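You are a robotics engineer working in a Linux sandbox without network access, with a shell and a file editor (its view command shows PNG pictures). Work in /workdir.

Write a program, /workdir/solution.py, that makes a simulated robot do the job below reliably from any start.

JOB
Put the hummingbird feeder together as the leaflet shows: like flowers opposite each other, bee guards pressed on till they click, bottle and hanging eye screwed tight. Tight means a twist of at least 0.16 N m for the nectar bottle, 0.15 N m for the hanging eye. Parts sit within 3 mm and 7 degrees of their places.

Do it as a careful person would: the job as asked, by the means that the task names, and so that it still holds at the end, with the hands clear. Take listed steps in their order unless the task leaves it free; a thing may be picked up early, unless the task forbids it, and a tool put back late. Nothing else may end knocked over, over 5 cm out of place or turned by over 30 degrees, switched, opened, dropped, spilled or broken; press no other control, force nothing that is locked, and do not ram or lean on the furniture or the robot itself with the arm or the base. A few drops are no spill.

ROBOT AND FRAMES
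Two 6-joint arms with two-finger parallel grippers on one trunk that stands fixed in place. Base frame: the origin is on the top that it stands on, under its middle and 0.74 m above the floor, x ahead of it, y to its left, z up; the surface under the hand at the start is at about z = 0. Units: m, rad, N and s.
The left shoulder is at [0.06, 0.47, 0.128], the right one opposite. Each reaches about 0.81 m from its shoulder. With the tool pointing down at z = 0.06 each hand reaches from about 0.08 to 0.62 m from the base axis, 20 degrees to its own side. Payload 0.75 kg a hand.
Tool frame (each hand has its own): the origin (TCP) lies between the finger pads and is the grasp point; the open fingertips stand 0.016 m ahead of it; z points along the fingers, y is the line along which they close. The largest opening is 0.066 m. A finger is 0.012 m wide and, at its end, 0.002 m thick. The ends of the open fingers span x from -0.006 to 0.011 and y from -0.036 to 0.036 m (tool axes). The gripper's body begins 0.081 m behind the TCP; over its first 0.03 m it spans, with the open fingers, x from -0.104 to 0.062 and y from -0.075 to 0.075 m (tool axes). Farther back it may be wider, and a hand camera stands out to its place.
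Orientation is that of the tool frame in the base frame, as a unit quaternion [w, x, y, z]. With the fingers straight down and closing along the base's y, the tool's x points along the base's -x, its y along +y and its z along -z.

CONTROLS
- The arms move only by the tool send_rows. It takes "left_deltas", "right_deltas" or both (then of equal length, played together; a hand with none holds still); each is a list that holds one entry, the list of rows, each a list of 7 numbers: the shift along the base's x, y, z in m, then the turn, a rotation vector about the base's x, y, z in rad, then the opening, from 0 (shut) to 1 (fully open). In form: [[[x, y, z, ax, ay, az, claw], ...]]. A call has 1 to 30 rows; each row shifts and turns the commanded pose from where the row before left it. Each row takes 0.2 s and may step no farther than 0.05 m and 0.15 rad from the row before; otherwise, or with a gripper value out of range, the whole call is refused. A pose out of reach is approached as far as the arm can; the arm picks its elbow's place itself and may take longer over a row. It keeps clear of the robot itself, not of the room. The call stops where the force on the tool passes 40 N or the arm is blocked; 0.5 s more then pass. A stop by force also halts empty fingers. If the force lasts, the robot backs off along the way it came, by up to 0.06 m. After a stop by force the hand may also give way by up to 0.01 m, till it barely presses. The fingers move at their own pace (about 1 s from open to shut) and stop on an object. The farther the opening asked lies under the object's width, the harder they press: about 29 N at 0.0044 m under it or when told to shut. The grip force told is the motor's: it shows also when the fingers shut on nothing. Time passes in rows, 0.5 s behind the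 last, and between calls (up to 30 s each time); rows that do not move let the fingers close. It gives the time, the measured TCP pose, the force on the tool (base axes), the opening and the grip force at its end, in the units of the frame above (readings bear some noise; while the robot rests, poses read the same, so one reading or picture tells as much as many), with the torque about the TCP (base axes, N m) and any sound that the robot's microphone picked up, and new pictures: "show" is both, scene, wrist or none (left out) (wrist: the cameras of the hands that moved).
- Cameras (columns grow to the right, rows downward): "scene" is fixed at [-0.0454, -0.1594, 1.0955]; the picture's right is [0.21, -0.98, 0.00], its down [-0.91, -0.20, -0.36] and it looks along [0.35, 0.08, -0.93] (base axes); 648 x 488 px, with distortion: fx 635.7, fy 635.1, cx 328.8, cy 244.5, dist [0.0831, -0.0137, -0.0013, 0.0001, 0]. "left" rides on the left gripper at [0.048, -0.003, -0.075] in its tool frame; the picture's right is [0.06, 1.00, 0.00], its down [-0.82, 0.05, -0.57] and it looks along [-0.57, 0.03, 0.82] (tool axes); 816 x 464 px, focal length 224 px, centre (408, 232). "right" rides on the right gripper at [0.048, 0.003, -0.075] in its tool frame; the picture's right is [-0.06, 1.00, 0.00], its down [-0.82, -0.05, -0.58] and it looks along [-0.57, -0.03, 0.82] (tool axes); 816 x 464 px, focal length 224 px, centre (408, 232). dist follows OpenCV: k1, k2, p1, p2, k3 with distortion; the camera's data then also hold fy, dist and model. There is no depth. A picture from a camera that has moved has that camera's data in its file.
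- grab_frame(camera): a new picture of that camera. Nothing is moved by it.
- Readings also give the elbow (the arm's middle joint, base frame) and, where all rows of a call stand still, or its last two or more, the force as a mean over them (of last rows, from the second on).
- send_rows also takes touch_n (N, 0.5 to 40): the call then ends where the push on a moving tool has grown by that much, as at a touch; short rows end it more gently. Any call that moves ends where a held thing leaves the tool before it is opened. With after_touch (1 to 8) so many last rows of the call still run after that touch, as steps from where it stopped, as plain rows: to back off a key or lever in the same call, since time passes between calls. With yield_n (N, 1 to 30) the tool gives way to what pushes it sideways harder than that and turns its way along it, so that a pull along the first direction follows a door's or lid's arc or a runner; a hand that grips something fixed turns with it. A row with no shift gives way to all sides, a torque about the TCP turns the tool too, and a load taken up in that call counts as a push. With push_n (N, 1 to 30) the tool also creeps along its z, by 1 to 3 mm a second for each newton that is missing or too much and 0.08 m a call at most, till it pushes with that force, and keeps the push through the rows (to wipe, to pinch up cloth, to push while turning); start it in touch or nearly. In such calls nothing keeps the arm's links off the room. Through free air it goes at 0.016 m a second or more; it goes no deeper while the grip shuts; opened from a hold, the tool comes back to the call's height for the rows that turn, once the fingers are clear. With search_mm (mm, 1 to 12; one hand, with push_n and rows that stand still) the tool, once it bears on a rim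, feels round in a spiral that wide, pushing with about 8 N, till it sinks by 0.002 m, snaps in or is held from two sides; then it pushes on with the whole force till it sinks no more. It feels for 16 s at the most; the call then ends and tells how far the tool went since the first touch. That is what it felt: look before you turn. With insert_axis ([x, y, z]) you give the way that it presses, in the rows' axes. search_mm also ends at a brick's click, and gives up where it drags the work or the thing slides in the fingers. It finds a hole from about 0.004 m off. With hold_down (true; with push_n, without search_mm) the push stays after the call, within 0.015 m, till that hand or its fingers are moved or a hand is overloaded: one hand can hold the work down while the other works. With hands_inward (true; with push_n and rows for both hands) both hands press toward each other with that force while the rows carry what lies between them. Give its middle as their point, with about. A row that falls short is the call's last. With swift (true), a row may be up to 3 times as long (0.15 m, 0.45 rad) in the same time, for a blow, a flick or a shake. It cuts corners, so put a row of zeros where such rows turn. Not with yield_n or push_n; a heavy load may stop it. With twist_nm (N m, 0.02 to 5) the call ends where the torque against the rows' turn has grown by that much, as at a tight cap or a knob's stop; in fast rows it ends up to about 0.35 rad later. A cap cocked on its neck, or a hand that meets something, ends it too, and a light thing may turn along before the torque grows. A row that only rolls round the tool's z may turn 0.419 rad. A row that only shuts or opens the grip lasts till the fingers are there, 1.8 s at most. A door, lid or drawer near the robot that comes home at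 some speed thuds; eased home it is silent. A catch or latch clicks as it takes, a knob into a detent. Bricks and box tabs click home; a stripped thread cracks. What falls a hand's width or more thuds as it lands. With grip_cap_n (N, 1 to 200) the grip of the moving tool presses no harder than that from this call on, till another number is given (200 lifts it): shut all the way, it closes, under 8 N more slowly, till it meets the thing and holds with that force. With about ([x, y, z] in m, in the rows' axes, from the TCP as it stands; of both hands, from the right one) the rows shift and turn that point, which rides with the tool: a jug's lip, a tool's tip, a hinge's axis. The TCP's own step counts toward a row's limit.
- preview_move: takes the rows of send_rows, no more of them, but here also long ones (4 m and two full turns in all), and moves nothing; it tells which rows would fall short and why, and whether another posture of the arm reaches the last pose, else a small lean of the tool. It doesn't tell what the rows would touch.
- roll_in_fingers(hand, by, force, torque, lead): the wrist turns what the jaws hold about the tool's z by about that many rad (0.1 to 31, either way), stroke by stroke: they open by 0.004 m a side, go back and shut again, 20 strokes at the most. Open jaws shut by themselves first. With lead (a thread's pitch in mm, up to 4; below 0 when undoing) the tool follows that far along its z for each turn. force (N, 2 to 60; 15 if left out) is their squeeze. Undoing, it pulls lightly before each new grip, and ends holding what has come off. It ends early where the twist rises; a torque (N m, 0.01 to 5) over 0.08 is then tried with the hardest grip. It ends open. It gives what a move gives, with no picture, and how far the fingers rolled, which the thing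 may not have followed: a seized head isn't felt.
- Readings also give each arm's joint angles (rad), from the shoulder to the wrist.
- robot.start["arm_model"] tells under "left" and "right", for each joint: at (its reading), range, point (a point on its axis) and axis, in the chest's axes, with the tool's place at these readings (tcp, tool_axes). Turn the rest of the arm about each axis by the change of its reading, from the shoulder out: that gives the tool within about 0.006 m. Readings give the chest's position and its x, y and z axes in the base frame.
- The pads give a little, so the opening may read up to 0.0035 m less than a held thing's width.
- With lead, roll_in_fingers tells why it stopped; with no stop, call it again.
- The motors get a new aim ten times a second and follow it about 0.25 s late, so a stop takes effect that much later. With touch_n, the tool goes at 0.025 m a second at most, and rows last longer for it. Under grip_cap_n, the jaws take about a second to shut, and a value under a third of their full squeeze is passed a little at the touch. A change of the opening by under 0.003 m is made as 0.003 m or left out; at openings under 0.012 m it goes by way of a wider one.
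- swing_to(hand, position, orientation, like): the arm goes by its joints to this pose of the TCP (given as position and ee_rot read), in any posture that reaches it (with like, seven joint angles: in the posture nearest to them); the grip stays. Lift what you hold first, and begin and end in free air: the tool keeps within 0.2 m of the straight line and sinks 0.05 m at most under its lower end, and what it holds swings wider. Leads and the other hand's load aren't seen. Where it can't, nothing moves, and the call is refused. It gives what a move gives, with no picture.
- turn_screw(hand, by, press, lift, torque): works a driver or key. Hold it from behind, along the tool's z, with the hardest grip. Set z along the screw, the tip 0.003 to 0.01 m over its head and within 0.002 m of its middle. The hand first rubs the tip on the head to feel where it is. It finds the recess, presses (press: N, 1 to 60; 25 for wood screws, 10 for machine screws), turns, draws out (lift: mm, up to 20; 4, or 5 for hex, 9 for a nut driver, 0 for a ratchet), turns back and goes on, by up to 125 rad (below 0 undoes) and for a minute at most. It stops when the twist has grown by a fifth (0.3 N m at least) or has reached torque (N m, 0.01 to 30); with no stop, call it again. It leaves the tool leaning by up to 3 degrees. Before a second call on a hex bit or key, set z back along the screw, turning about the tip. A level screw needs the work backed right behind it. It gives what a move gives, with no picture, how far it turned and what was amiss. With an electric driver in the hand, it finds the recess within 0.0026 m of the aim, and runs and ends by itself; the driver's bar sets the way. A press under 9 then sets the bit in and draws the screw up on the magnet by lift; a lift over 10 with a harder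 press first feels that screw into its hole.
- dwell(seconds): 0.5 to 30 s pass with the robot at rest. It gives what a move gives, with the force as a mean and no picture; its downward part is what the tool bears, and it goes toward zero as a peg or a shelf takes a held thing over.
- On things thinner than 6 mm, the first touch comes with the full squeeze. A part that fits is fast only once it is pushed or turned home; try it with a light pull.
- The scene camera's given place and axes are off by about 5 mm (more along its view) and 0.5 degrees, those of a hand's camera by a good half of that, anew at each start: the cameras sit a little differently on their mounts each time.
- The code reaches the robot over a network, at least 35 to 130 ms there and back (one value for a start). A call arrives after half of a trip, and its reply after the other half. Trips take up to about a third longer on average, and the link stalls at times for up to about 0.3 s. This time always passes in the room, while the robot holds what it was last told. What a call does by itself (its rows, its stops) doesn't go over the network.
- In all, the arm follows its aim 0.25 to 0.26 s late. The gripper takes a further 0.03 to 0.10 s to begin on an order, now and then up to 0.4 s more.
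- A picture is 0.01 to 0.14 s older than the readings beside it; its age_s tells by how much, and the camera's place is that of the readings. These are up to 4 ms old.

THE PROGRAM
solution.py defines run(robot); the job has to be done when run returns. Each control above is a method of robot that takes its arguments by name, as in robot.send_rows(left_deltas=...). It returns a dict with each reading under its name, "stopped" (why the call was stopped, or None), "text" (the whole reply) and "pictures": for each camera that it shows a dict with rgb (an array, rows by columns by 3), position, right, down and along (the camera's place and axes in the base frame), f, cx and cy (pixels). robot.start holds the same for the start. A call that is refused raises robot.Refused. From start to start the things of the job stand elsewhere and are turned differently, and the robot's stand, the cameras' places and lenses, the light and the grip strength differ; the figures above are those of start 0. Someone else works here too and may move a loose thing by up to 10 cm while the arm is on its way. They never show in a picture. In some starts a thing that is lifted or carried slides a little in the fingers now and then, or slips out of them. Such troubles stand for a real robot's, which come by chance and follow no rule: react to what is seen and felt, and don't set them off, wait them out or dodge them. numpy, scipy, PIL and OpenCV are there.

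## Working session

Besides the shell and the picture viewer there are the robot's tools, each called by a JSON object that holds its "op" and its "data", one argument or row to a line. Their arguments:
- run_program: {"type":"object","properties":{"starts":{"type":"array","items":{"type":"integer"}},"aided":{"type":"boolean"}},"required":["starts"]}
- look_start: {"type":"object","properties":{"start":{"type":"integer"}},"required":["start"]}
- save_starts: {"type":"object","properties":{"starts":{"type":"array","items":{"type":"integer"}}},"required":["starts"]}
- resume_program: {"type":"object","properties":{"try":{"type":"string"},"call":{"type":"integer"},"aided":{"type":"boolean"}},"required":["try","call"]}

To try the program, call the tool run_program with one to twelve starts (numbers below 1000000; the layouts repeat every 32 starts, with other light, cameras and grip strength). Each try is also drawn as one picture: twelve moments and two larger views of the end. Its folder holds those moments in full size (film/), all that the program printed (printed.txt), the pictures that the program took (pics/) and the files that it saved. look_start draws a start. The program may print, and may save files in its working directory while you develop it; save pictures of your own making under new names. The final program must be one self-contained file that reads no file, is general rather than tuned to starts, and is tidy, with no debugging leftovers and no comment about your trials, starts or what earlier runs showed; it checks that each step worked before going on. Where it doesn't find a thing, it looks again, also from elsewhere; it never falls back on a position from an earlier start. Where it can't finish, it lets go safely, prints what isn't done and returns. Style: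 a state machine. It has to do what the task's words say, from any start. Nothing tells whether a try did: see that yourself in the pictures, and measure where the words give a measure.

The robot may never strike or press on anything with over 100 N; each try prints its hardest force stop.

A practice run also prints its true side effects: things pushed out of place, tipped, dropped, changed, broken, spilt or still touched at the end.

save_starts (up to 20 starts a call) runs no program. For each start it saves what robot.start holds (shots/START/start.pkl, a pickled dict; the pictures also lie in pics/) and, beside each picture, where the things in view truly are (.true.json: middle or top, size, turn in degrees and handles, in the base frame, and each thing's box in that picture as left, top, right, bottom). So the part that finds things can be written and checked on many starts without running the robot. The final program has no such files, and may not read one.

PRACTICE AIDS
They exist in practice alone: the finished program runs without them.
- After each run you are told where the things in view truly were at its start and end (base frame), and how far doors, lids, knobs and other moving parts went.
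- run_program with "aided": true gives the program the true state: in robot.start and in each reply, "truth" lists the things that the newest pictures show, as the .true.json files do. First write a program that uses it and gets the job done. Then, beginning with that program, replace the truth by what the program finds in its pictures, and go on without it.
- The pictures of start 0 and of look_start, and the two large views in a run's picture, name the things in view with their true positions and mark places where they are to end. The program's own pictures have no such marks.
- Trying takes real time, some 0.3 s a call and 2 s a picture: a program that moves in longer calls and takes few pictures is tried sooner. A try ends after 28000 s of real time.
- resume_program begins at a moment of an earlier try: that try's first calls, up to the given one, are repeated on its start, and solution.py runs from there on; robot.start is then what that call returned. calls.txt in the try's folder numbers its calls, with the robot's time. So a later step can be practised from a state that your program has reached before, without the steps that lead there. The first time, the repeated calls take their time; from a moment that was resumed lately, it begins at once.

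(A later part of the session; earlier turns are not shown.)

```bash
cd /workdir; cat src/00*.py src/10_geometry.py src/30_parts.py src/32_kinds.py src/35_room.py
```

```text
import collections
import copy
import enum
import math

import cv2
import numpy as np
from scipy.optimize import least_squares
from scipy.spatial.transform import Rotation

UP = np.array([0.0, 0.0, 1.0])
NEVER = -math.inf


# ---------------------------------------------------------------- geometry

def turn(vector):
    return cv2.Rodrigues(np.asarray(vector, float))[0]


def turn_of(matrix):
    return Rotation.from_matrix(matrix).as_rotvec()


def about_y(angle):
    c, s = math.cos(angle), math.sin(angle)
    return np.array([[c, 0.0, s], [0.0, 1.0, 0.0], [-s, 0.0, c]])


def about_z(angle):
    c, s = math.cos(angle), math.sin(angle)
    return np.array([[c, -s, 0.0], [s, c, 0.0], [0.0, 0.0, 1.0]])


def frame(position=(0, 0, 0), axes=None):
    result = np.eye(4)
    result[:3, 3] = position
    if axes is not None:
        result[:3, :3] = axes
    return result


def inverse(pose):
    return frame(-pose[:3, :3].T @ pose[:3, 3], pose[:3, :3].T)


def carry(pose, points):
    return np.asarray(points) @ pose[:3, :3].T + pose[:3, 3]


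def shifted(pose, shift):
    return frame(pose[:3, 3] + shift, pose[:3, :3])


def norm(vector):
    return float(np.linalg.norm(vector))


def unit(vector):
    return np.asarray(vector, float) / max(norm(vector), 1e-12)


def wrap(angle, period=2 * math.pi):
    return (angle + period / 2) % period - period / 2


def heading(vector):
    return math.atan2(vector[1], vector[0])


def angle_between(a, b):
    return math.atan2(norm(np.cross(a, b)), float(np.dot(a, b)))


def bend(a, b):
    """The smallest turn that takes direction a to direction b."""
    return turn(unit(np.cross(a, b)) * angle_between(a, b))


def on_table(x, y, yaw=0.0):
    return frame([x, y, 0.0], about_z(yaw))


def levelled(pose):
    return on_table(*pose[:2, 3], heading(pose[:3, 0]))


def wrap_spin(axes, fold):
    """The turn of these axes, as a vector, for a thing that looks the same fold times a turn."""
    spin = heading(axes[:, 0])
    return turn_of(axes @ about_z(wrap(spin, 2 * math.pi / fold) - spin))


def hand_axes(yaw, pitch=0.0):
    """Fingers down, camera looking along the heading yaw; pitch points the fingers that way too."""
    return about_z(yaw) @ about_y(math.pi - pitch)


# -------------------------------------------------------------------- parts

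MM = 0.001
FULL_OPENING = 0.066
SPOUTS = [np.array([0.052 * math.cos(a), 0.052 * math.sin(a), 0.0]) for a in np.radians([45, 135, 225, 315])]
SPOUT_TOP, COLLAR_TOP = 0.055, 0.047


def turned(*profile, centre=(0.0, 0.0), count=48):
    """A round solid from (radius, height) pairs in millimetres."""
    return lathe(np.array(profile) * MM, centre, count)


COLLAR = turned((23.5, 34), (23.5, 47))
ROUND_BASE = Shape("red", [turned((76, 6), (76, 11), count=72), turned((72, 11), (72, 28.5), (68.4, 34), count=72), COLLAR],
                   [circle(0.019, COLLAR_TOP)])
SPOUT = Shape("red", [turned((4, 46), (4, 54), (3, 55), count=16)], [circle(0.0016, SPOUT_TOP, count=12)])
STEMS, BORES = ([points + spout for spout in SPOUTS] for points in (SPOUT.solids[0], SPOUT.holes[0]))
BASE = Shape("red", ROUND_BASE.solids + STEMS, ROUND_BASE.holes + BORES)
RINGED_BASE = Shape("red", [turned((73.5, 22.7), (72, 28.5), (68.4, 34), count=72), COLLAR] + STEMS, BASE.holes)


def hoop(profile, count, corners=3):
    """A ring with this cross-section, (radius, height) pairs in millimetres, as convex pieces."""
    return [np.array([[r * math.cos(a), r * math.sin(a), z] for r, z in profile
                      for a in np.linspace(k, k + 1, corners) * 2 * math.pi / count]) * MM for k in range(count)]


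def tube(radius, z, thickness):
    return circle(thickness, 0, (radius, z), 8)[:, :2]


PETALS = circle(0.01155, 0, count=5)
FLOWERS = {colour: Shape(colour, [turned((6.85, 5.7), (6.85, 11.6), centre=p, count=14) for p in PETALS]
                         + [turned((10.5, 5.7), (10.5, 12), count=20)], [circle(0.00485, 0.012, count=16)])
           for colour in ("pink", "white")}
GUARD = Shape("yellow", [turned((7.85, 0), (7.85, 10.9), (4.2, 14.5), count=24)])
MOAT = Shape("green", [turned((23.4, 0), (27.7, 17.2))], [circle(0.0045, 0.011, count=16)])
SPOKE = np.array([[r, y, z] for r in (78, 97) for y in (-2.6, 2.6) for z in (0.8, 4)]) * MM
RING = Shape("green", hoop([(74.3, 0), (74.3, 11.7), (78.2, 11.7), (78.2, 0)], 24) + hoop(tube(97.4, 2.6, 2.5), 24)
             + [SPOKE @ about_z(k * math.pi / 4).T for k in range(8)])
EYE_RING_HEIGHT = 0.0307
EYE = Shape("black", [turned((11.4, -0.2), (11.4, 11.5), (7.5, 17.5), count=24)]
            + [piece[:, [0, 2, 1]] + UP * EYE_RING_HEIGHT for piece in hoop(tube(14, 0, 3.5), 12, 2)])
CAP_TOP, STUD_TOP, HUB_TOP = 0.122, 0.141, 0.011
CAP = Shape("red", [turned((23, 119), (23, 122)), turned((3.5, 122), (3.5, 141), count=16)])
STUD = Shape("red", [turned((3.5, 133), (3.5, 141), count=16)])
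BOTTLE = Shape("red", CAP.solids + [turned((22.8, 14.7), (22.8, 17.4))])
GLASS = [turned((17.8, 0.3), (17.8, 15), count=24), turned((20.8, 17.4), (20.8, 26.3), count=24),
         turned((20.8, 26.3), (27.5, 47), (27.5, 113.3), (22.6, 119), count=24)]
WHOLE_BOTTLE = Shape("glass", BOTTLE.solids + GLASS)
LEAFLET_LEAN = math.radians(27)
LEAFLET = np.array([[0.0, y, z] for y in np.linspace(-0.215, 0.215, 20) for z in np.linspace(-0.005, 0.305, 16)])


def mirrored(points, opening):
    return [(np.array(points) * MM + [0, opening / 2, 0]) * [1, side, 1] for side in (-1, 1)]


def fingers(opening):
    return mirrored([[8.4, -0.1, 15.2], [-1.5, -0.1, 15.2], [8.4, 1.6, 15.2],
                     [19.1, 27, -40], [-21.4, 5.4, -40], [-21.4, 27, -40]], opening)


def finger_roots(opening):
    return mirrored([[27, 17, -40], [27, 300, -40], [-24, 4, -40], [-30, 4, -55], [-200, 4, -60], [-200, 300, -60]], opening)


TIP = np.array([0.0034, 0.0, 0.0152])


def every(count, first=0.0):
    return first + np.arange(count) * 2 * math.pi / count


class Grip:
    """Where the pads take a part (mm): its width there, the height on it, and how far behind the fingertips."""

    def __init__(self, width, force, height, depth, spins=None, aside=0.0, on_axis=False):
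        self.width, self.height, self.aside, self.force, self.spins = width * MM, height * MM, aside * MM, force, spins
        self.pad = TIP * [not on_axis, 0, 1] - UP * depth * MM
        self.opening = min(self.width + 0.018, FULL_OPENING)

    def grasps(self, pose, lean):
        """Poses of the hand in the part's axes that close level."""
        spins = every(24, heading(pose[2, :2])) if self.spins is None else self.spins
        return [frame(about_z(spin) @ [0.0, aside, self.height], hand_axes(spin, lean)) @ frame(-self.pad)
                for spin in spins if abs(pose[2, :3] @ about_z(spin)[:, 1]) < 0.2 for aside in {self.aside, -self.aside}]


class Kind:
    """A sort of part: its looks and grips, upright and lying, and the room it takes (discs of height and radius, mm)."""

    def __init__(self, name, count, shape, discs, grip, lying_grip=None, lying_shape=None, studs=(), slack=0.0):
        self.name, self.count, self.shape, self.grip, self.slack = name, count, shape, grip, slack
        self.lying_shape, self.lying_grip = lying_shape or shape, lying_grip or grip
        self.discs = np.array([[0, 0, z * MM, r * MM] for z, r in discs] + list(studs))
        self.radius, self.middle = self.discs[:, 3].max(), UP * self.discs[:, 2].max() / 2
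        self.hull = np.vstack([circle(r, z, (x, y), 8 if r < 0.05 else 16) for x, y, z, r in self.discs])
        self.skin = np.vstack(self.lying_shape.solids + [circle(r, z, (x, y)) for x, y, z, r in self.discs if r > 0.02 or z == 0])

    def shape_at(self, pose):
        return self.shape if pose[2, 2] > 0.9 else self.lying_shape

    def cylinders(self, pose):
        lean = norm(pose[:2, 2])
        return [(x, y, radius, z + radius * lean)
                for (x, y, z), radius in zip(carry(pose, self.discs[:, :3]), self.discs[:, 3])]

    def resting(self, place, axes):
        """The pose with these axes that touches the table, with the part's middle over place."""
        return frame([*(place[:2] - axes[:2] @ self.middle), -(self.skin @ axes[2]).min()], axes)


FEEDER_BASE = Kind("base", 1, BASE, [(0, 70), (11, 76), (34, 72), (47, 23.5)], Grip(47, 40, 43, 6),
                   studs=[[*spout[:2], SPOUT_TOP, 0.004] for spout in SPOUTS])
PERCH_RING = Kind("perch ring", 1, RING, [(0, 78), (3, 100), (12, 78)], Grip(3.9, 40, 9, 3.5, every(8, math.pi / 8), 76.2))
PINK_FLOWER, WHITE_FLOWER = (Kind(f"{colour} flower", 2, FLOWERS[colour], [(0, 8), (12, 18)],
                                  Grip(35, 15, 8.6, 5.6, every(10, math.pi / 2))) for colour in ("pink", "white"))
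BEE_GUARD = Kind("bee guard", 4, GUARD, [(0, 7.85), (11, 7.85), (14.5, 4.2)], Grip(15.7, 20, 7, 5), slack=0.28)
NECTAR_BOTTLE = Kind("bottle", 1, BOTTLE, [(0, 18), (17, 23), (48, 29), (70, 29), (91, 29), (112, 29), (122, 23), (141, 3.5)],
                     Grip(58, 40, 100, 14, on_axis=True), Grip(58, 40, 80, 9), WHOLE_BOTTLE)
ANT_MOAT = Kind("ant moat", 1, MOAT, [(0, 23.4), (17.2, 27.7)], Grip(55.4, 12, 16, 10))
HANGING_EYE = Kind("hanging eye", 1, EYE, [(0, 11.4), (11.5, 11.4), (30.7, 17.5), (48, 5)],
                   Grip(7, 40, 42, 18, every(2), on_axis=True), Grip(35, 25, 30.7, 2.5, every(2, math.pi / 2)), slack=0.28)
LOOSE_KINDS = (PERCH_RING, NECTAR_BOTTLE, ANT_MOAT, PINK_FLOWER, WHITE_FLOWER, BEE_GUARD, HANGING_EYE)


class Part:
    """One part; seat is its pose in the base's axes once it is on, and it is fast once that is checked."""

    def __init__(self, kind, pose):
        self.kind, self.pose, self.seat, self.fast = kind, pose, None, False

    @property
    def upright(self):
        return self.pose[2, 2] > 0.9

    @property
    def shape(self):
        return self.kind.shape_at(self.pose)

    @property
    def grip(self):
        return self.kind.grip if self.upright else self.kind.lying_grip

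    @property
    def place(self):
        return carry(self.pose, self.kind.middle)[:2]


# ---------------------------------------------------------------- clearance

BODY = np.array([[x, y, z] for z in (-0.081, -0.13) for x, y in
                 [(0.062, -0.03), (0.062, 0), (0.062, 0.03), (-0.104, -0.025), (-0.104, 0.025), (-0.07, -0.03), (-0.07, 0.03)]
                 + [(x, y) for x in (-0.035, 0.0, 0.035) for y in (-0.075, -0.04, 0.04, 0.075)]]
                + [[0.062, y, -0.066] for y in (-0.02, 0.02)] + [[0.0, 0.0, -0.07]])
FINGER = np.array([[x, y, z] for xs, ys, z in [((-2, 8), (2,), 15), ((-7, 11), (8,), 0), ((-12, 14), (15,), -14),
                                              ((-17, 17), (3, 22), -28), ((-22, 25), (5, 22, 40), -40),
                                              ((-30, 25), (5, 42), -62)] for x in xs for y in ys])
FIXTURES = [(0.0, 0.0, 0.05, 0.06), (-0.02, 0.0, 0.04, 1.0), (0.03, 0.47, 0.12, 0.05), (0.03, -0.47, 0.12, 0.05),
            (0.06, 0.47, 0.075, 0.2), (0.06, -0.47, 0.075, 0.2)]


def beyond(*sides):
    """The distance from a convex body, given the distances beyond its sides."""
    return np.sqrt(sum(np.maximum(side, 0) ** 2 for side in sides)) + np.minimum(np.max(sides, axis=0), 0)


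class Room:
    """What the arms keep clear of: the table, the leaflet and upright cylinders (x, y, radius, top)."""

    def __init__(self):
        self.things = {}
        self.put_leaflet(on_table(0.45, 0.0), 0.32)

    def put_leaflet(self, foot, half_width=0.22):
        self.panel, self.half_width = foot @ frame(axes=about_y(LEAFLET_LEAN)), half_width

    def from_leaflet(self, points):
        behind, aside, up = ((points - self.panel[:3, 3]) @ self.panel[:3, :3]).T
        return beyond(-behind, np.abs(aside) - self.half_width, up - 0.3)

    def cylinders(self, without):
        return np.array(FIXTURES + [c for name, thing in self.things.items() if name not in without for c in thing]).T

    def gap(self, points, without=()):
        """The least distance of the points from anything but the named things."""
        x, y, radius, top = self.cylinders(without)
        apart = beyond(np.hypot(points[:, :1] - x, points[:, 1:2] - y) - radius, points[:, 2:] - top)
        least = min(apart.min(), self.from_leaflet(points).min())
        return float(least if "table" in without else min(least, points[:, 2].min()))

    def margin(self, places, without=()):
        """How far places on the table are from anything but the named things."""
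        x, y, radius, _ = self.cylinders(without)
        apart = np.hypot(places[:, :1] - x, places[:, 1:2] - y) - radius
        return np.minimum(apart.min(axis=1), self.from_leaflet(np.c_[places, np.zeros(len(places))]))cat: 'src/00*.py': No such file or directory
```

```bash
cd /workdir; cat src/20_vision.py src/40_arm.py
```

```text
# ------------------------------------------------------------------ vision

WOOD = np.array([190.0, 157.0, 116.0], np.float32)


def ramp(value, low, high):
    return np.clip((value - low) / (high - low), 0.0, 1.0)


def tints(rgb):
    r, g, b = rgb[..., 0], rgb[..., 1], rgb[..., 2]
    return (r - g) / (r + g + 12), (g - b) / (g + b + 12), rgb.max(axis=-1)


def likeness(colour, rgb):
    """How much (0 to 1) white-balanced pixels look like the named colour."""
    warm, sallow, bright = tints(rgb)
    if colour == "red":
        return ramp(warm - 0.5 * np.abs(sallow), 0.13, 0.33)
    if colour == "green":
        return ramp(warm, 0.02, -0.14)
    if colour == "yellow":
        return ramp(sallow - 0.7 * np.abs(warm), 0.17, 0.33)
    if colour == "pink":
        return ramp(warm - 1.5 * sallow, 0.0, 0.2) * ramp(sallow + 0.3 * (0.3 - warm), 0.1, 0.04) * ramp(warm, 0.5, 0.4)
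    if colour == "white":
        return ramp(np.abs(warm) + np.abs(sallow), 0.17, 0.08) * ramp(bright, 70, 110)
    if colour == "glass":
        return np.maximum(likeness("white", rgb), likeness("red", rgb))
    if colour == "dark":
        return ramp(bright, 150, 90)
    if colour == "black":
        return ramp(bright, 115, 75) * ramp(np.abs(warm) + np.abs(sallow), 0.24, 0.12)
    return ramp(np.abs(warm - 0.09) + np.abs(sallow - 0.15), 0.2, 0.12)


class Shape:
    """A part as its colour, convex solids whose union makes its outline, and rims of dark holes."""

    def __init__(self, colour, solids, holes=()):
        self.colour, self.solids, self.holes = colour, solids, holes


def circle(radius, z, centre=(0.0, 0.0), count=48):
    a = np.linspace(0, 2 * math.pi, count, endpoint=False)
    return np.stack([centre[0] + radius * np.cos(a), centre[1] + radius * np.sin(a), np.full(count, z)], axis=1)


def lathe(profile, centre=(0.0, 0.0), count=48):
    return np.vstack([circle(radius, z, centre, count) for radius, z in profile])


class View:
    """One picture with the camera's pose, white-balanced on the table's wood."""

    def __init__(self, picture, camera):
        self.camera, self.focal = camera, picture["f"]
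        self.middle = np.array([picture["cx"], picture["cy"]]) - 0.5
        rgb = np.asarray(picture["rgb"], np.float32)
        self.size = np.array(rgb.shape[1::-1])
        self.rgb = cv2.GaussianBlur(rgb, (0, 0), 0.6) * (WOOD / self.wood_in(rgb))
        self.hidden = np.zeros(rgb.shape[:2], np.uint8)

    def wood_in(self, rgb):
        v, u = np.mgrid[2:rgb.shape[0]:6, 2:rgb.shape[1]:6]
        pixels, spots = rgb[v, u].reshape(-1, 3), self.on_level(np.stack([u.ravel(), v.ravel()], 1), 0.0)
        warm, sallow, bright = tints(pixels)
        keep = ((np.abs(spots[:, 0] - 0.3) < 0.35) & (np.abs(spots[:, 1]) < 0.55) & (bright > 75)
                & (np.abs(warm - 0.06) < 0.14) & (sallow > -0.06) & (sallow < 0.35))
        return np.median(pixels[keep], axis=0) if keep.sum() > 200 else WOOD

    def project(self, points):
        local = (np.asarray(points) - self.camera[:3, 3]) @ self.camera[:3, :3]
        return self.focal * local[..., :2] / np.maximum(local[..., 2:], 0.004) + self.middle

    def rays(self, pixels):
        flat = (np.asarray(pixels, float) - self.middle) / self.focal
        return np.concatenate([flat, np.ones(flat.shape[:-1] + (1,))], axis=-1) @ self.camera[:3, :3].T

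    def on_level(self, pixels, z):
        rays = self.rays(pixels)
        return self.camera[:3, 3] + rays * (z - self.camera[2, 3]) / np.minimum(rays[..., 2:], -1e-6)

    def sample(self, pixels, image=None):
        grid = pixels.astype(np.float32)
        return cv2.remap(self.rgb if image is None else image, grid[..., 0], grid[..., 1], cv2.INTER_LINEAR,
                         borderMode=cv2.BORDER_REPLICATE)

    def marked(self, mask, pixels):
        """Whether pixels lie in the mask or outside of the picture."""
        whole = np.round(pixels).astype(int)
        inside = np.clip(whole, 0, self.size - 1)
        return (mask[inside[..., 1], inside[..., 0]] > 0) | (whole != inside).any(axis=-1)

    def read(self, image, points):
        """An image's values at these points, and whether each is in plain and steep enough view."""
        pixels = self.project(points)
        whole = np.clip(np.round(pixels).astype(int), 0, self.size - 1)
        offset = points - self.camera[:3, 3]
        steep = (np.hypot(offset[..., 0], offset[..., 1]) < -1.5 * offset[..., 2]) & (offset @ self.camera[:3, 2] > 0.02)
        return image[whole[..., 1], whole[..., 0]], steep & ~self.marked(self.hidden, pixels)

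    def outline_of(self, solids, pose):
        mask = np.zeros_like(self.hidden)
        for solid in solids:
            points = carry(pose, solid)
            points = points[(points - self.camera[:3, 3]) @ self.camera[:3, 2] > 0.004]
            if len(points):
                hull = cv2.convexHull(np.clip(self.project(points), -4000, 4000).astype(np.float32))
                cv2.fillConvexPoly(mask, np.round(hull[:, 0] * 16).astype(np.int32), 1, shift=4)
        return mask

    def without(self, solids, pose, margin=2, spared=()):
        """The same view with these solids hidden."""
        view = copy.copy(self)
        mask = cv2.dilate(self.outline_of(solids, pose), np.ones((2 * margin + 1,) * 2, np.uint8))
        view.hidden = self.hidden | (mask & ~self.outline_of(spared, pose))
        return view

    def contour(self, shape, pose):
        """Visible points of the shape's outline and hole rims, their normals in the picture, and which are rims."""
        mask = self.outline_of(shape.solids, pose)
        points, normals, rims = [], [], []
        for solid, is_rim in [(s, False) for s in shape.solids] + [(h, True) for h in shape.holes]:
            flat = np.clip(self.project(carry(pose, solid)), -4000, 4000)
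            corner = cv2.convexHull(flat.astype(np.float32), returnPoints=False)[:, 0]
            after = np.roll(corner, -1)
            sides = flat[after] - flat[corner]
            lengths = np.linalg.norm(sides, axis=1) + 1e-9
            ends = np.cumsum(lengths)
            marks = np.linspace(0, ends[-1], int(np.clip(ends[-1] / 2.5, 10, 200)), endpoint=False)
            side = np.searchsorted(ends, marks, side="right")
            share = (1 - (ends[side] - marks) / lengths[side])[:, None]
            point = solid[corner[side]] * (1 - share) + solid[after[side]] * share
            normal = sides[side][:, ::-1] * [1, -1] / lengths[side, None]
            where = self.project(carry(pose, point))
            normal *= np.sign(np.sum(normal * (where - flat[corner].mean(axis=0)), axis=1))[:, None]
            seen = ~(self.marked(self.hidden, where + 2 * normal) | self.marked(self.hidden, where - 2 * normal))
            if not is_rim:
                seen &= ~self.marked(mask, where + 1.8 * normal)
            points.append(point[seen])
            normals.append(normal[seen])
            rims.append(np.full(seen.sum(), is_rim))
        return np.vstack(points), np.vstack(normals), np.concatenate(rims)

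    def edges(self, colour, where, normals, rims, reach):
        """How far along the normals the picture's edges lie, and whether one was found."""
        span = 5
        steps = np.arange(-2 * reach - span - 2, 2 * reach + span + 3) / 2
        line = where[:, None] + steps[:, None] * normals[:, None]
        rgb = self.sample(line)
        like, light = likeness(colour, rgb), np.log(rgb.max(axis=-1) + 15)
        signal = np.where(rims[:, None], -1.6 * light, like)
        total = np.cumsum(np.pad(signal, ((0, 0), (1, 0))), axis=1)
        k = np.arange(span + 2, len(steps) - span - 2)
        drop = (total[:, k] - total[:, k - span] - total[:, k + span + 1] + total[:, k + 1]) / span
        drop = np.where(rims[:, None], drop * like[:, k + span], drop)
        blocked = self.marked(self.hidden, line)
        drop *= ~(blocked[:, k - span] | blocked[:, k + span])
        best = np.argmax(drop * np.exp(-0.5 * (steps[k] / (1.2 * reach)) ** 2), axis=1)
        rows = np.arange(len(where))
        found, centre = drop[rows, best] > 0.25, k[best]
        window = rgb[rows[:, None], centre[:, None] + np.arange(-span, span + 1)]
        inner, outer = window[:, :2].mean(axis=1), window[:, -2:].mean(axis=1)
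        contrast = np.sum((inner - outer) ** 2, axis=1)
        mix = np.clip(np.einsum("nsc,nc->ns", window - outer[:, None], inner - outer) / (contrast[:, None] + 1), 0, 1)
        return steps[centre] + (mix.sum(axis=1) - span - 0.5) / 2, found & (contrast > 150)


class Fit:
    """A pose with the share of the visible contour that agrees with it, and how much of it was visible."""

    def __init__(self, pose, agreement=0.0, points=0, spread=None):
        self.pose, self.agreement, self.points, self.spread = pose, agreement, points, spread

    @property
    def merit(self):
        return self.agreement * math.sqrt(self.points)

    def good(self, agreement=0.55, points=16):
        return self.agreement >= agreement and self.points >= points


def fit(view, shape, guess, doubt, reaches=(8, 4, 2, 2), axes=np.eye(3)):
    """Moves a shape onto the picture's edges. doubt: sigmas of the guess's shift and turn along these axes."""
    pose, own = guess, np.kron(np.eye(2), guess[:3, :3].T @ axes)
    weight = own @ np.diag(1 / np.square(doubt)) @ own.T
    for reach in reaches:
        points, normals, rims = view.contour(shape, pose)
        if len(points) < 6:
            return Fit(guess)
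        where = view.project(carry(pose, points))
        offsets, found = view.edges(shape.colour, where, normals, rims, reach)
        if found.sum() < 5:
            return Fit(guess, 0.0, len(points))
        target = (where + offsets[:, None] * normals)[found]
        model, normal = points[found], normals[found]
        for scale in (reach, reach / 2, reach / 3):
            now = view.project(carry(pose, model))
            miss = np.sum((target - now) * normal, axis=1)
            moves = [np.broadcast_to(axis, model.shape) for axis in np.eye(3)] + [np.cross(a, model) for a in np.eye(3)]
            slope = np.stack([np.sum((view.project(carry(pose, model + 1e-5 * m)) - now) * normal, axis=1) / 1e-5
                              for m in moves], axis=1)
            trust = 0.5 / (1 + (miss / scale) ** 2) ** 2
            back = inverse(pose) @ guess
            gain = slope.T @ (slope * trust[:, None]) + weight
            change = np.linalg.solve(gain, slope.T @ (trust * miss) + weight @ np.r_[back[:3, 3], turn_of(back[:3, :3])])
            pose = pose @ frame(change[:3], turn(change[3:]))
    miss = np.sum((target - view.project(carry(pose, model))) * normal, axis=1)
    return Fit(pose, float(np.sum(np.abs(miss) < 1.2)) / len(points), len(points), np.linalg.inv(gain))


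# -------------------------------------------------------------------- arms

UPPER_ARM, UPPER_BEND = math.hypot(0.05955, 0.3), math.atan2(0.05955, 0.3)
FOREARM, WRIST_TO_TCP = 0.3, 0.1997
STIFFNESS = np.array([43.0, 265.0, 227.0, 10.0, 37.0, 10.4])
WRIST = np.vstack([circle(0.04, z, count=6) for z in (-0.17, -0.23)])


class Trouble(Exception):
    """A step did not come out as it should."""


class Arm:
    """One arm: kinematics, the commanded joints, and moves that allow for the joints' friction."""

    def __init__(self, link, room, side):
        self.link, self.room, self.side = link, room, side
        self.load = np.zeros((0, 3))
        model = link.reply["arm_model"][side]
        self.sense = math.copysign(1.0, model["axis"][0][2])
        self.shoulder = np.array(model["point"][1]) + link.reply["chest position"]
        self.limits = np.delete(np.array(model["range"]), 2, axis=0) + [0.11, -0.11]
        self.home = frame([0.25, math.copysign(0.42, self.shoulder[1]), 0.25], hand_axes(0.0))
        self.zero, self.calibrated = np.zeros(6), False
        picture = link.reply["pictures"][side]
        axes = Rotation.from_matrix(np.array([picture["right"], picture["down"], picture["along"]]).T).as_matrix()
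        self.seat = inverse(self.read_pose) @ frame(picture["position"], axes)
        self.aim, self.adrift = self.joints, True
        self.opening = FULL_OPENING
        self.lead = np.array([[-3, -29, -16, -4, -14, -4], [3, 11, 2, 4, -2, 4]]) / 1000

    def reading(self, name):
        return np.array(self.link.reply[f"{self.side}_{name}"])

    @property
    def read_pose(self):
        w, x, y, z = self.reading("ee_rot")
        return frame(self.reading("position"), Rotation.from_quat([x, y, z, w]).as_matrix())

    @property
    def joints(self):
        rough = np.delete(self.reading("joint angles"), 2)
        fine = self.backward(self.read_pose, rough)
        return fine if fine is not None and np.abs(fine - rough).max() < 0.02 else rough

    @property
    def pose(self):
        return self.pose_at(self.joints)

    @property
    def width(self):
        return float(self.reading("gripper_width"))

    def distance(self, place):
        return norm(place[:2] - self.shoulder[:2])

    def pose_at(self, q):
        return self.forward(q + self.zero)

    def joints_for(self, pose):
        q = self.backward(pose)
        return None if q is None else q - self.zero

    def forward(self, q):
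        upper, fore = q[1] + UPPER_BEND, q[1] + q[2]
        waist = about_z(self.sense * q[0])
        wrist = self.shoulder + waist @ [UPPER_ARM * math.sin(upper) + FOREARM * math.sin(fore), 0,
                                         UPPER_ARM * math.cos(upper) + FOREARM * math.cos(fore)]
        axes = waist @ about_y(fore) @ about_z(self.sense * q[3]) @ about_y(q[4]) @ about_z(self.sense * q[5])
        return frame(wrist + WRIST_TO_TCP * axes[:, 2], axes)

    def backward(self, pose, near=None):
        """The joints for a pose, limits aside; the wrist is bent the way that it is in near."""
        wrist = pose[:3, 3] - WRIST_TO_TCP * pose[:3, 2] - self.shoulder
        span = norm(wrist)
        if not 0.05 < span < UPPER_ARM + FOREARM - 0.001:
            return None
        waist, slope = heading(wrist), math.atan2(norm(wrist[:2]), wrist[2])
        upper = slope - math.acos((UPPER_ARM ** 2 + span ** 2 - FOREARM ** 2) / (2 * UPPER_ARM * span))
        fore = slope + math.acos((FOREARM ** 2 + span ** 2 - UPPER_ARM ** 2) / (2 * FOREARM * span))
        rest = (about_z(waist) @ about_y(fore)).T @ pose[:3, :3]
        way = -1 if near is not None and near[4] < 0 else 1
        return np.array([self.sense * waist, upper - UPPER_BEND, fore - upper + UPPER_BEND,
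                         self.sense * math.atan2(way * rest[1, 2], way * rest[0, 2]),
                         way * math.acos(min(1.0, max(-1.0, rest[2, 2]))),
                         self.sense * math.atan2(way * rest[2, 1], -way * rest[2, 0])])

    def ease(self, pose):
        """How far (rad) a pose is from the joints' ends and from a straight elbow or wrist."""
        q = self.joints_for(pose)
        return -1.0 if q is None else self.ease_of(q)

    def ease_of(self, q):
        return min((q - self.limits[:, 0]).min(), (self.limits[:, 1] - q).min(),
                   q[2] - 0.4, q[4] - 0.2, 2.85 - q[2])

    def solve(self, pose):
        q = self.joints_for(pose)
        if q is None or (q < self.limits[:, 0]).any() or (q > self.limits[:, 1]).any():
            raise Trouble(f"the {self.side} arm cannot reach {pose[:3, 3].round(3)}")
        return q

    def row(self, start, end):
        a, b = self.forward(start), self.forward(end)
        return [*map(float, b[:3, 3] - a[:3, 3]), *map(float, turn_of(b[:3, :3] @ a[:3, :3].T)),
                self.opening / FULL_OPENING]

    def send(self, aims, free=True, **options):
        """Plays the commanded joints in order; gives why it stopped, or None."""
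        for first in range(0, len(aims), 30):
            part, before = aims[first:first + 30], self.joints
            rows = [self.row(a, b) for a, b in zip([self.aim] + part, part)]
            reply = self.link.call("send_rows", **{f"{self.side}_deltas": [rows]}, **options)
            stopped = reply["stopped"] or ("out of reach" if "out of reach" in reply["text"] else None)
            if stopped or "push_n" in options:
                self.aim, self.adrift = self.joints, True
                return stopped
            self.aim = part[-1]
        if free and len(part) > 1:
            last = part[-1] - part[-2]
            for j in np.flatnonzero((np.abs(last) > 0.0015) & (np.abs(self.joints - before) > 0.008) | (np.abs(last) > 0.02)):
                self.learn_lead(j, last[j], 0.6)
        return None

    def learn_lead(self, joint, way, gain):
        """Notes how far the command runs ahead of a joint that has just moved this way."""
        miss = np.clip(self.aim[joint] - self.joints[joint] - self.lead[int(way > 0), joint], -0.02, 0.02)
        self.lead[int(way > 0), joint] += gain * miss
        self.lead[int(way <= 0), joint] += 0.4 * gain * miss

    def led(self, goal, way):
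        return goal + np.where(way > 0, self.lead[1], self.lead[0])

    def anchor(self):
        """After a stop the commanded pose is unknown; a swing to where the hand is makes it known again."""
        if self.adrift:
            aim = self.joints + self.lead.mean(axis=0)
            pose = self.forward(aim)
            x, y, z, w = Rotation.from_matrix(pose[:3, :3]).as_quat()
            self.link.call("swing_to", hand=self.side, position=pose[:3, 3].tolist(), orientation=[float(v) for v in (w, x, y, z)],
                           like=np.insert(aim, 2, 0.0).tolist())
            self.aim, self.adrift = aim, False

    def steps(self, start, end, step):
        for count in range(1, 200):
            path = [start + (end - start) * k / count for k in range(count + 1)]
            rows = [self.row(a, b) for a, b in zip(path, path[1:])]
            if (np.abs(end - start).max() / count < 0.14
                    and all(norm(r[:3]) <= step and norm(r[3:6]) <= 0.14 for r in rows)):
                return path[1:]

    def outline(self, pose, opening=None):
        """Points on the hand, its wrist and its load."""
        pads = np.vstack(mirrored(FINGER, self.opening if opening is None else opening))
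        return carry(pose, np.vstack([BODY, pads, WRIST, self.load]))

    def route(self, goal):
        """Joint waypoints to the goal that keep clear of things, as direct as may be."""
        start = self.joints

        def gap(q):
            return self.room.gap(self.outline(self.pose_at(q)))

        def lifted(q, height, homeward):
            pose = self.pose_at(q)
            result = self.joints_for(shifted(pose, UP * height + homeward * unit((self.home - pose)[:3, 3] * [1, 1, 0])))
            if result is None or self.ease_of(result) < 0:
                result = q - [0, 2 * height, 0, 0, 0, 0]
            return result

        ends, best = (gap(start), gap(goal)), (-1.0, [goal])
        for detour in [None, (0.03, 0), (0.06, 0), (0.1, 0), (0.04, 0.06), (0.15, 0), (0.08, 0.12), (0.22, 0), (0.16, 0.16)]:
            for vias in [[start], [goal], [start, goal]] if detour else [[]]:
                path = [start] + [lifted(via, *detour) for via in vias] + [goal]
                samples = np.vstack([np.linspace(a, b, 3 + int(np.abs(b - a).max() / 0.08)) for a, b in zip(path, path[1:])])
                slack = min(gap(q) - min(0.03, *(end - 0.002 + 0.05 * norm(q - at) for end, at in zip(ends, (start, goal))))
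                            for q in samples)
                if slack >= 0:
                    return path[1:]
                best = max(best, (slack, path[1:]), key=lambda option: option[0])
        if best[0] < -0.02:
            raise Trouble(f"the {self.side} arm has no free way")
        return best[1]

    def through(self, waypoints, step=0.04):
        aims = [self.aim]
        for q in waypoints:
            aims += self.steps(aims[-1], q, step)
        return aims[1:]

    def must(self, aims, **options):
        stopped = self.send(aims, **options)
        if stopped:
            raise Trouble(f"the {self.side} arm was stopped: {stopped}")

    def travel(self, pose):
        """Goes through free air to the pose."""
        self.anchor()
        *vias, goal = self.route(self.solve(pose))
        self.must(self.through(vias + [self.led(goal, goal - (vias[-1] if vias else self.joints))]))

    def line(self, pose, step):
        """The commanded joints for a straight way from here to the pose."""
        start, now = self.pose, self.joints
        shift, twist = pose[:3, 3] - start[:3, 3], turn_of(pose[:3, :3] @ start[:3, :3].T)
        count = 1 + int(max(norm(shift) / step, norm(twist) / 0.1))
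        path = [now] + [self.solve(frame(start[:3, 3] + shift * k / count, turn(twist * k / count) @ start[:3, :3]))
                        for k in range(1, count + 1)]
        moving = np.ptp(path, axis=0) > 0.002
        aims = [np.where(moving, self.led(now, path[1] - now), self.aim)]
        return self.through(aims + [np.where(moving, self.led(b, b - a), self.aim) for a, b in zip(path, path[1:])])

    def glide(self, pose, step=0.006):
        self.must(self.line(pose, step))

    def descend(self, pose, step, slack=0.001):
        """Goes straight down to the pose; where friction leaves the hand short, the command goes a little lower."""
        self.must(self.line(pose, step), free=False)
        for _ in range(3):
            short = self.pose[2, 3] - pose[2, 3]
            if short > slack:
                more = self.solve(shifted(pose, -UP * min(short, 0.003))) - self.solve(pose)
                self.must(self.through([self.aim + more]), free=False)

    def settle(self, pose, within=0.0007, tries=6, back=UP * 0.012):
        """Backs off and comes up to the pose again, each joint from the same side, till it lands there."""
        goal = self.solve(pose)
        run = goal - self.solve(shifted(pose, back))
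        way = np.where(run < -0.001, -1.0, 1.0)
        run = way * np.maximum(np.abs(run), 0.012)
        for attempt in range(tries):
            aims = self.through([self.led(goal - run, -way)] * 2 + [self.led(goal - run * k / 5, way) for k in range(5, -1, -1)])
            self.must(aims, free=False)
            for j in range(6):
                self.learn_lead(j, way[j], 0.5 if attempt else 0.9)
            miss = self.pose[:3, 3] - pose[:3, 3]
            along = miss @ unit(back)
            if norm(miss - along * unit(back)) < within and abs(along) < 0.002:
                break

    def strain(self, q, force):
        """How far the command must run ahead of the joints for the tool to press down with this force."""
        drop = [(self.forward(q) - self.forward(q + 1e-6 * step))[2, 3] / 1e-6 for step in np.eye(6)]
        return force * np.array(drop) / STIFFNESS

    def bearing(self, q, push):
        """The command that leaves the joints at q while the tool presses down with this force."""
        aim = q + self.lead.mean(axis=0) + self.strain(q, push)
        aim[1] += (self.lead[1, 1] - self.lead[0, 1]) / 2 * (push > 0)
        return aim

    def bear(self, q, push, **options):
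        return self.send(self.through([self.bearing(q, push)]), free=False, **options)

    def grip(self, opening, force=None):
        self.opening = min(max(opening, 0.0), FULL_OPENING)
        self.must([self.aim], **({"grip_cap_n": force} if force else {}))

    def shoot(self):
        picture = self.link.call("grab_frame", camera=self.side)["pictures"][self.side]
        return Shot(self, picture, self.joints, self.width)

    def look(self):
        return self.shoot().view()


class Shot(collections.namedtuple("Shot", "arm picture joints width")):
    """A picture with the readings that place it once the arm is calibrated."""

    def view(self):
        hand = self.arm.pose_at(self.joints)
        view = View(self.picture, hand @ self.arm.seat)
        return view.without(fingers(self.width) + finger_roots(self.width), hand, 3 if self.arm.calibrated else 14)


class Link:
    """Keeps the robot's newest readings."""

    def __init__(self, robot):
        self.robot, self.reply = robot, dict(robot.start)

    def call(self, name, **arguments):
        try:
            reply = getattr(self.robot, name)(**arguments)
        except self.robot.Refused as refusal:
            raise Trouble(f"{name} was refused: {refusal}") from refusal
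        self.reply.update(reply)
        return reply

    def heard(self, *sounds):
        return any(line.startswith("heard") and sound in line for line in self.reply["text"].splitlines() for sound in sounds)
```

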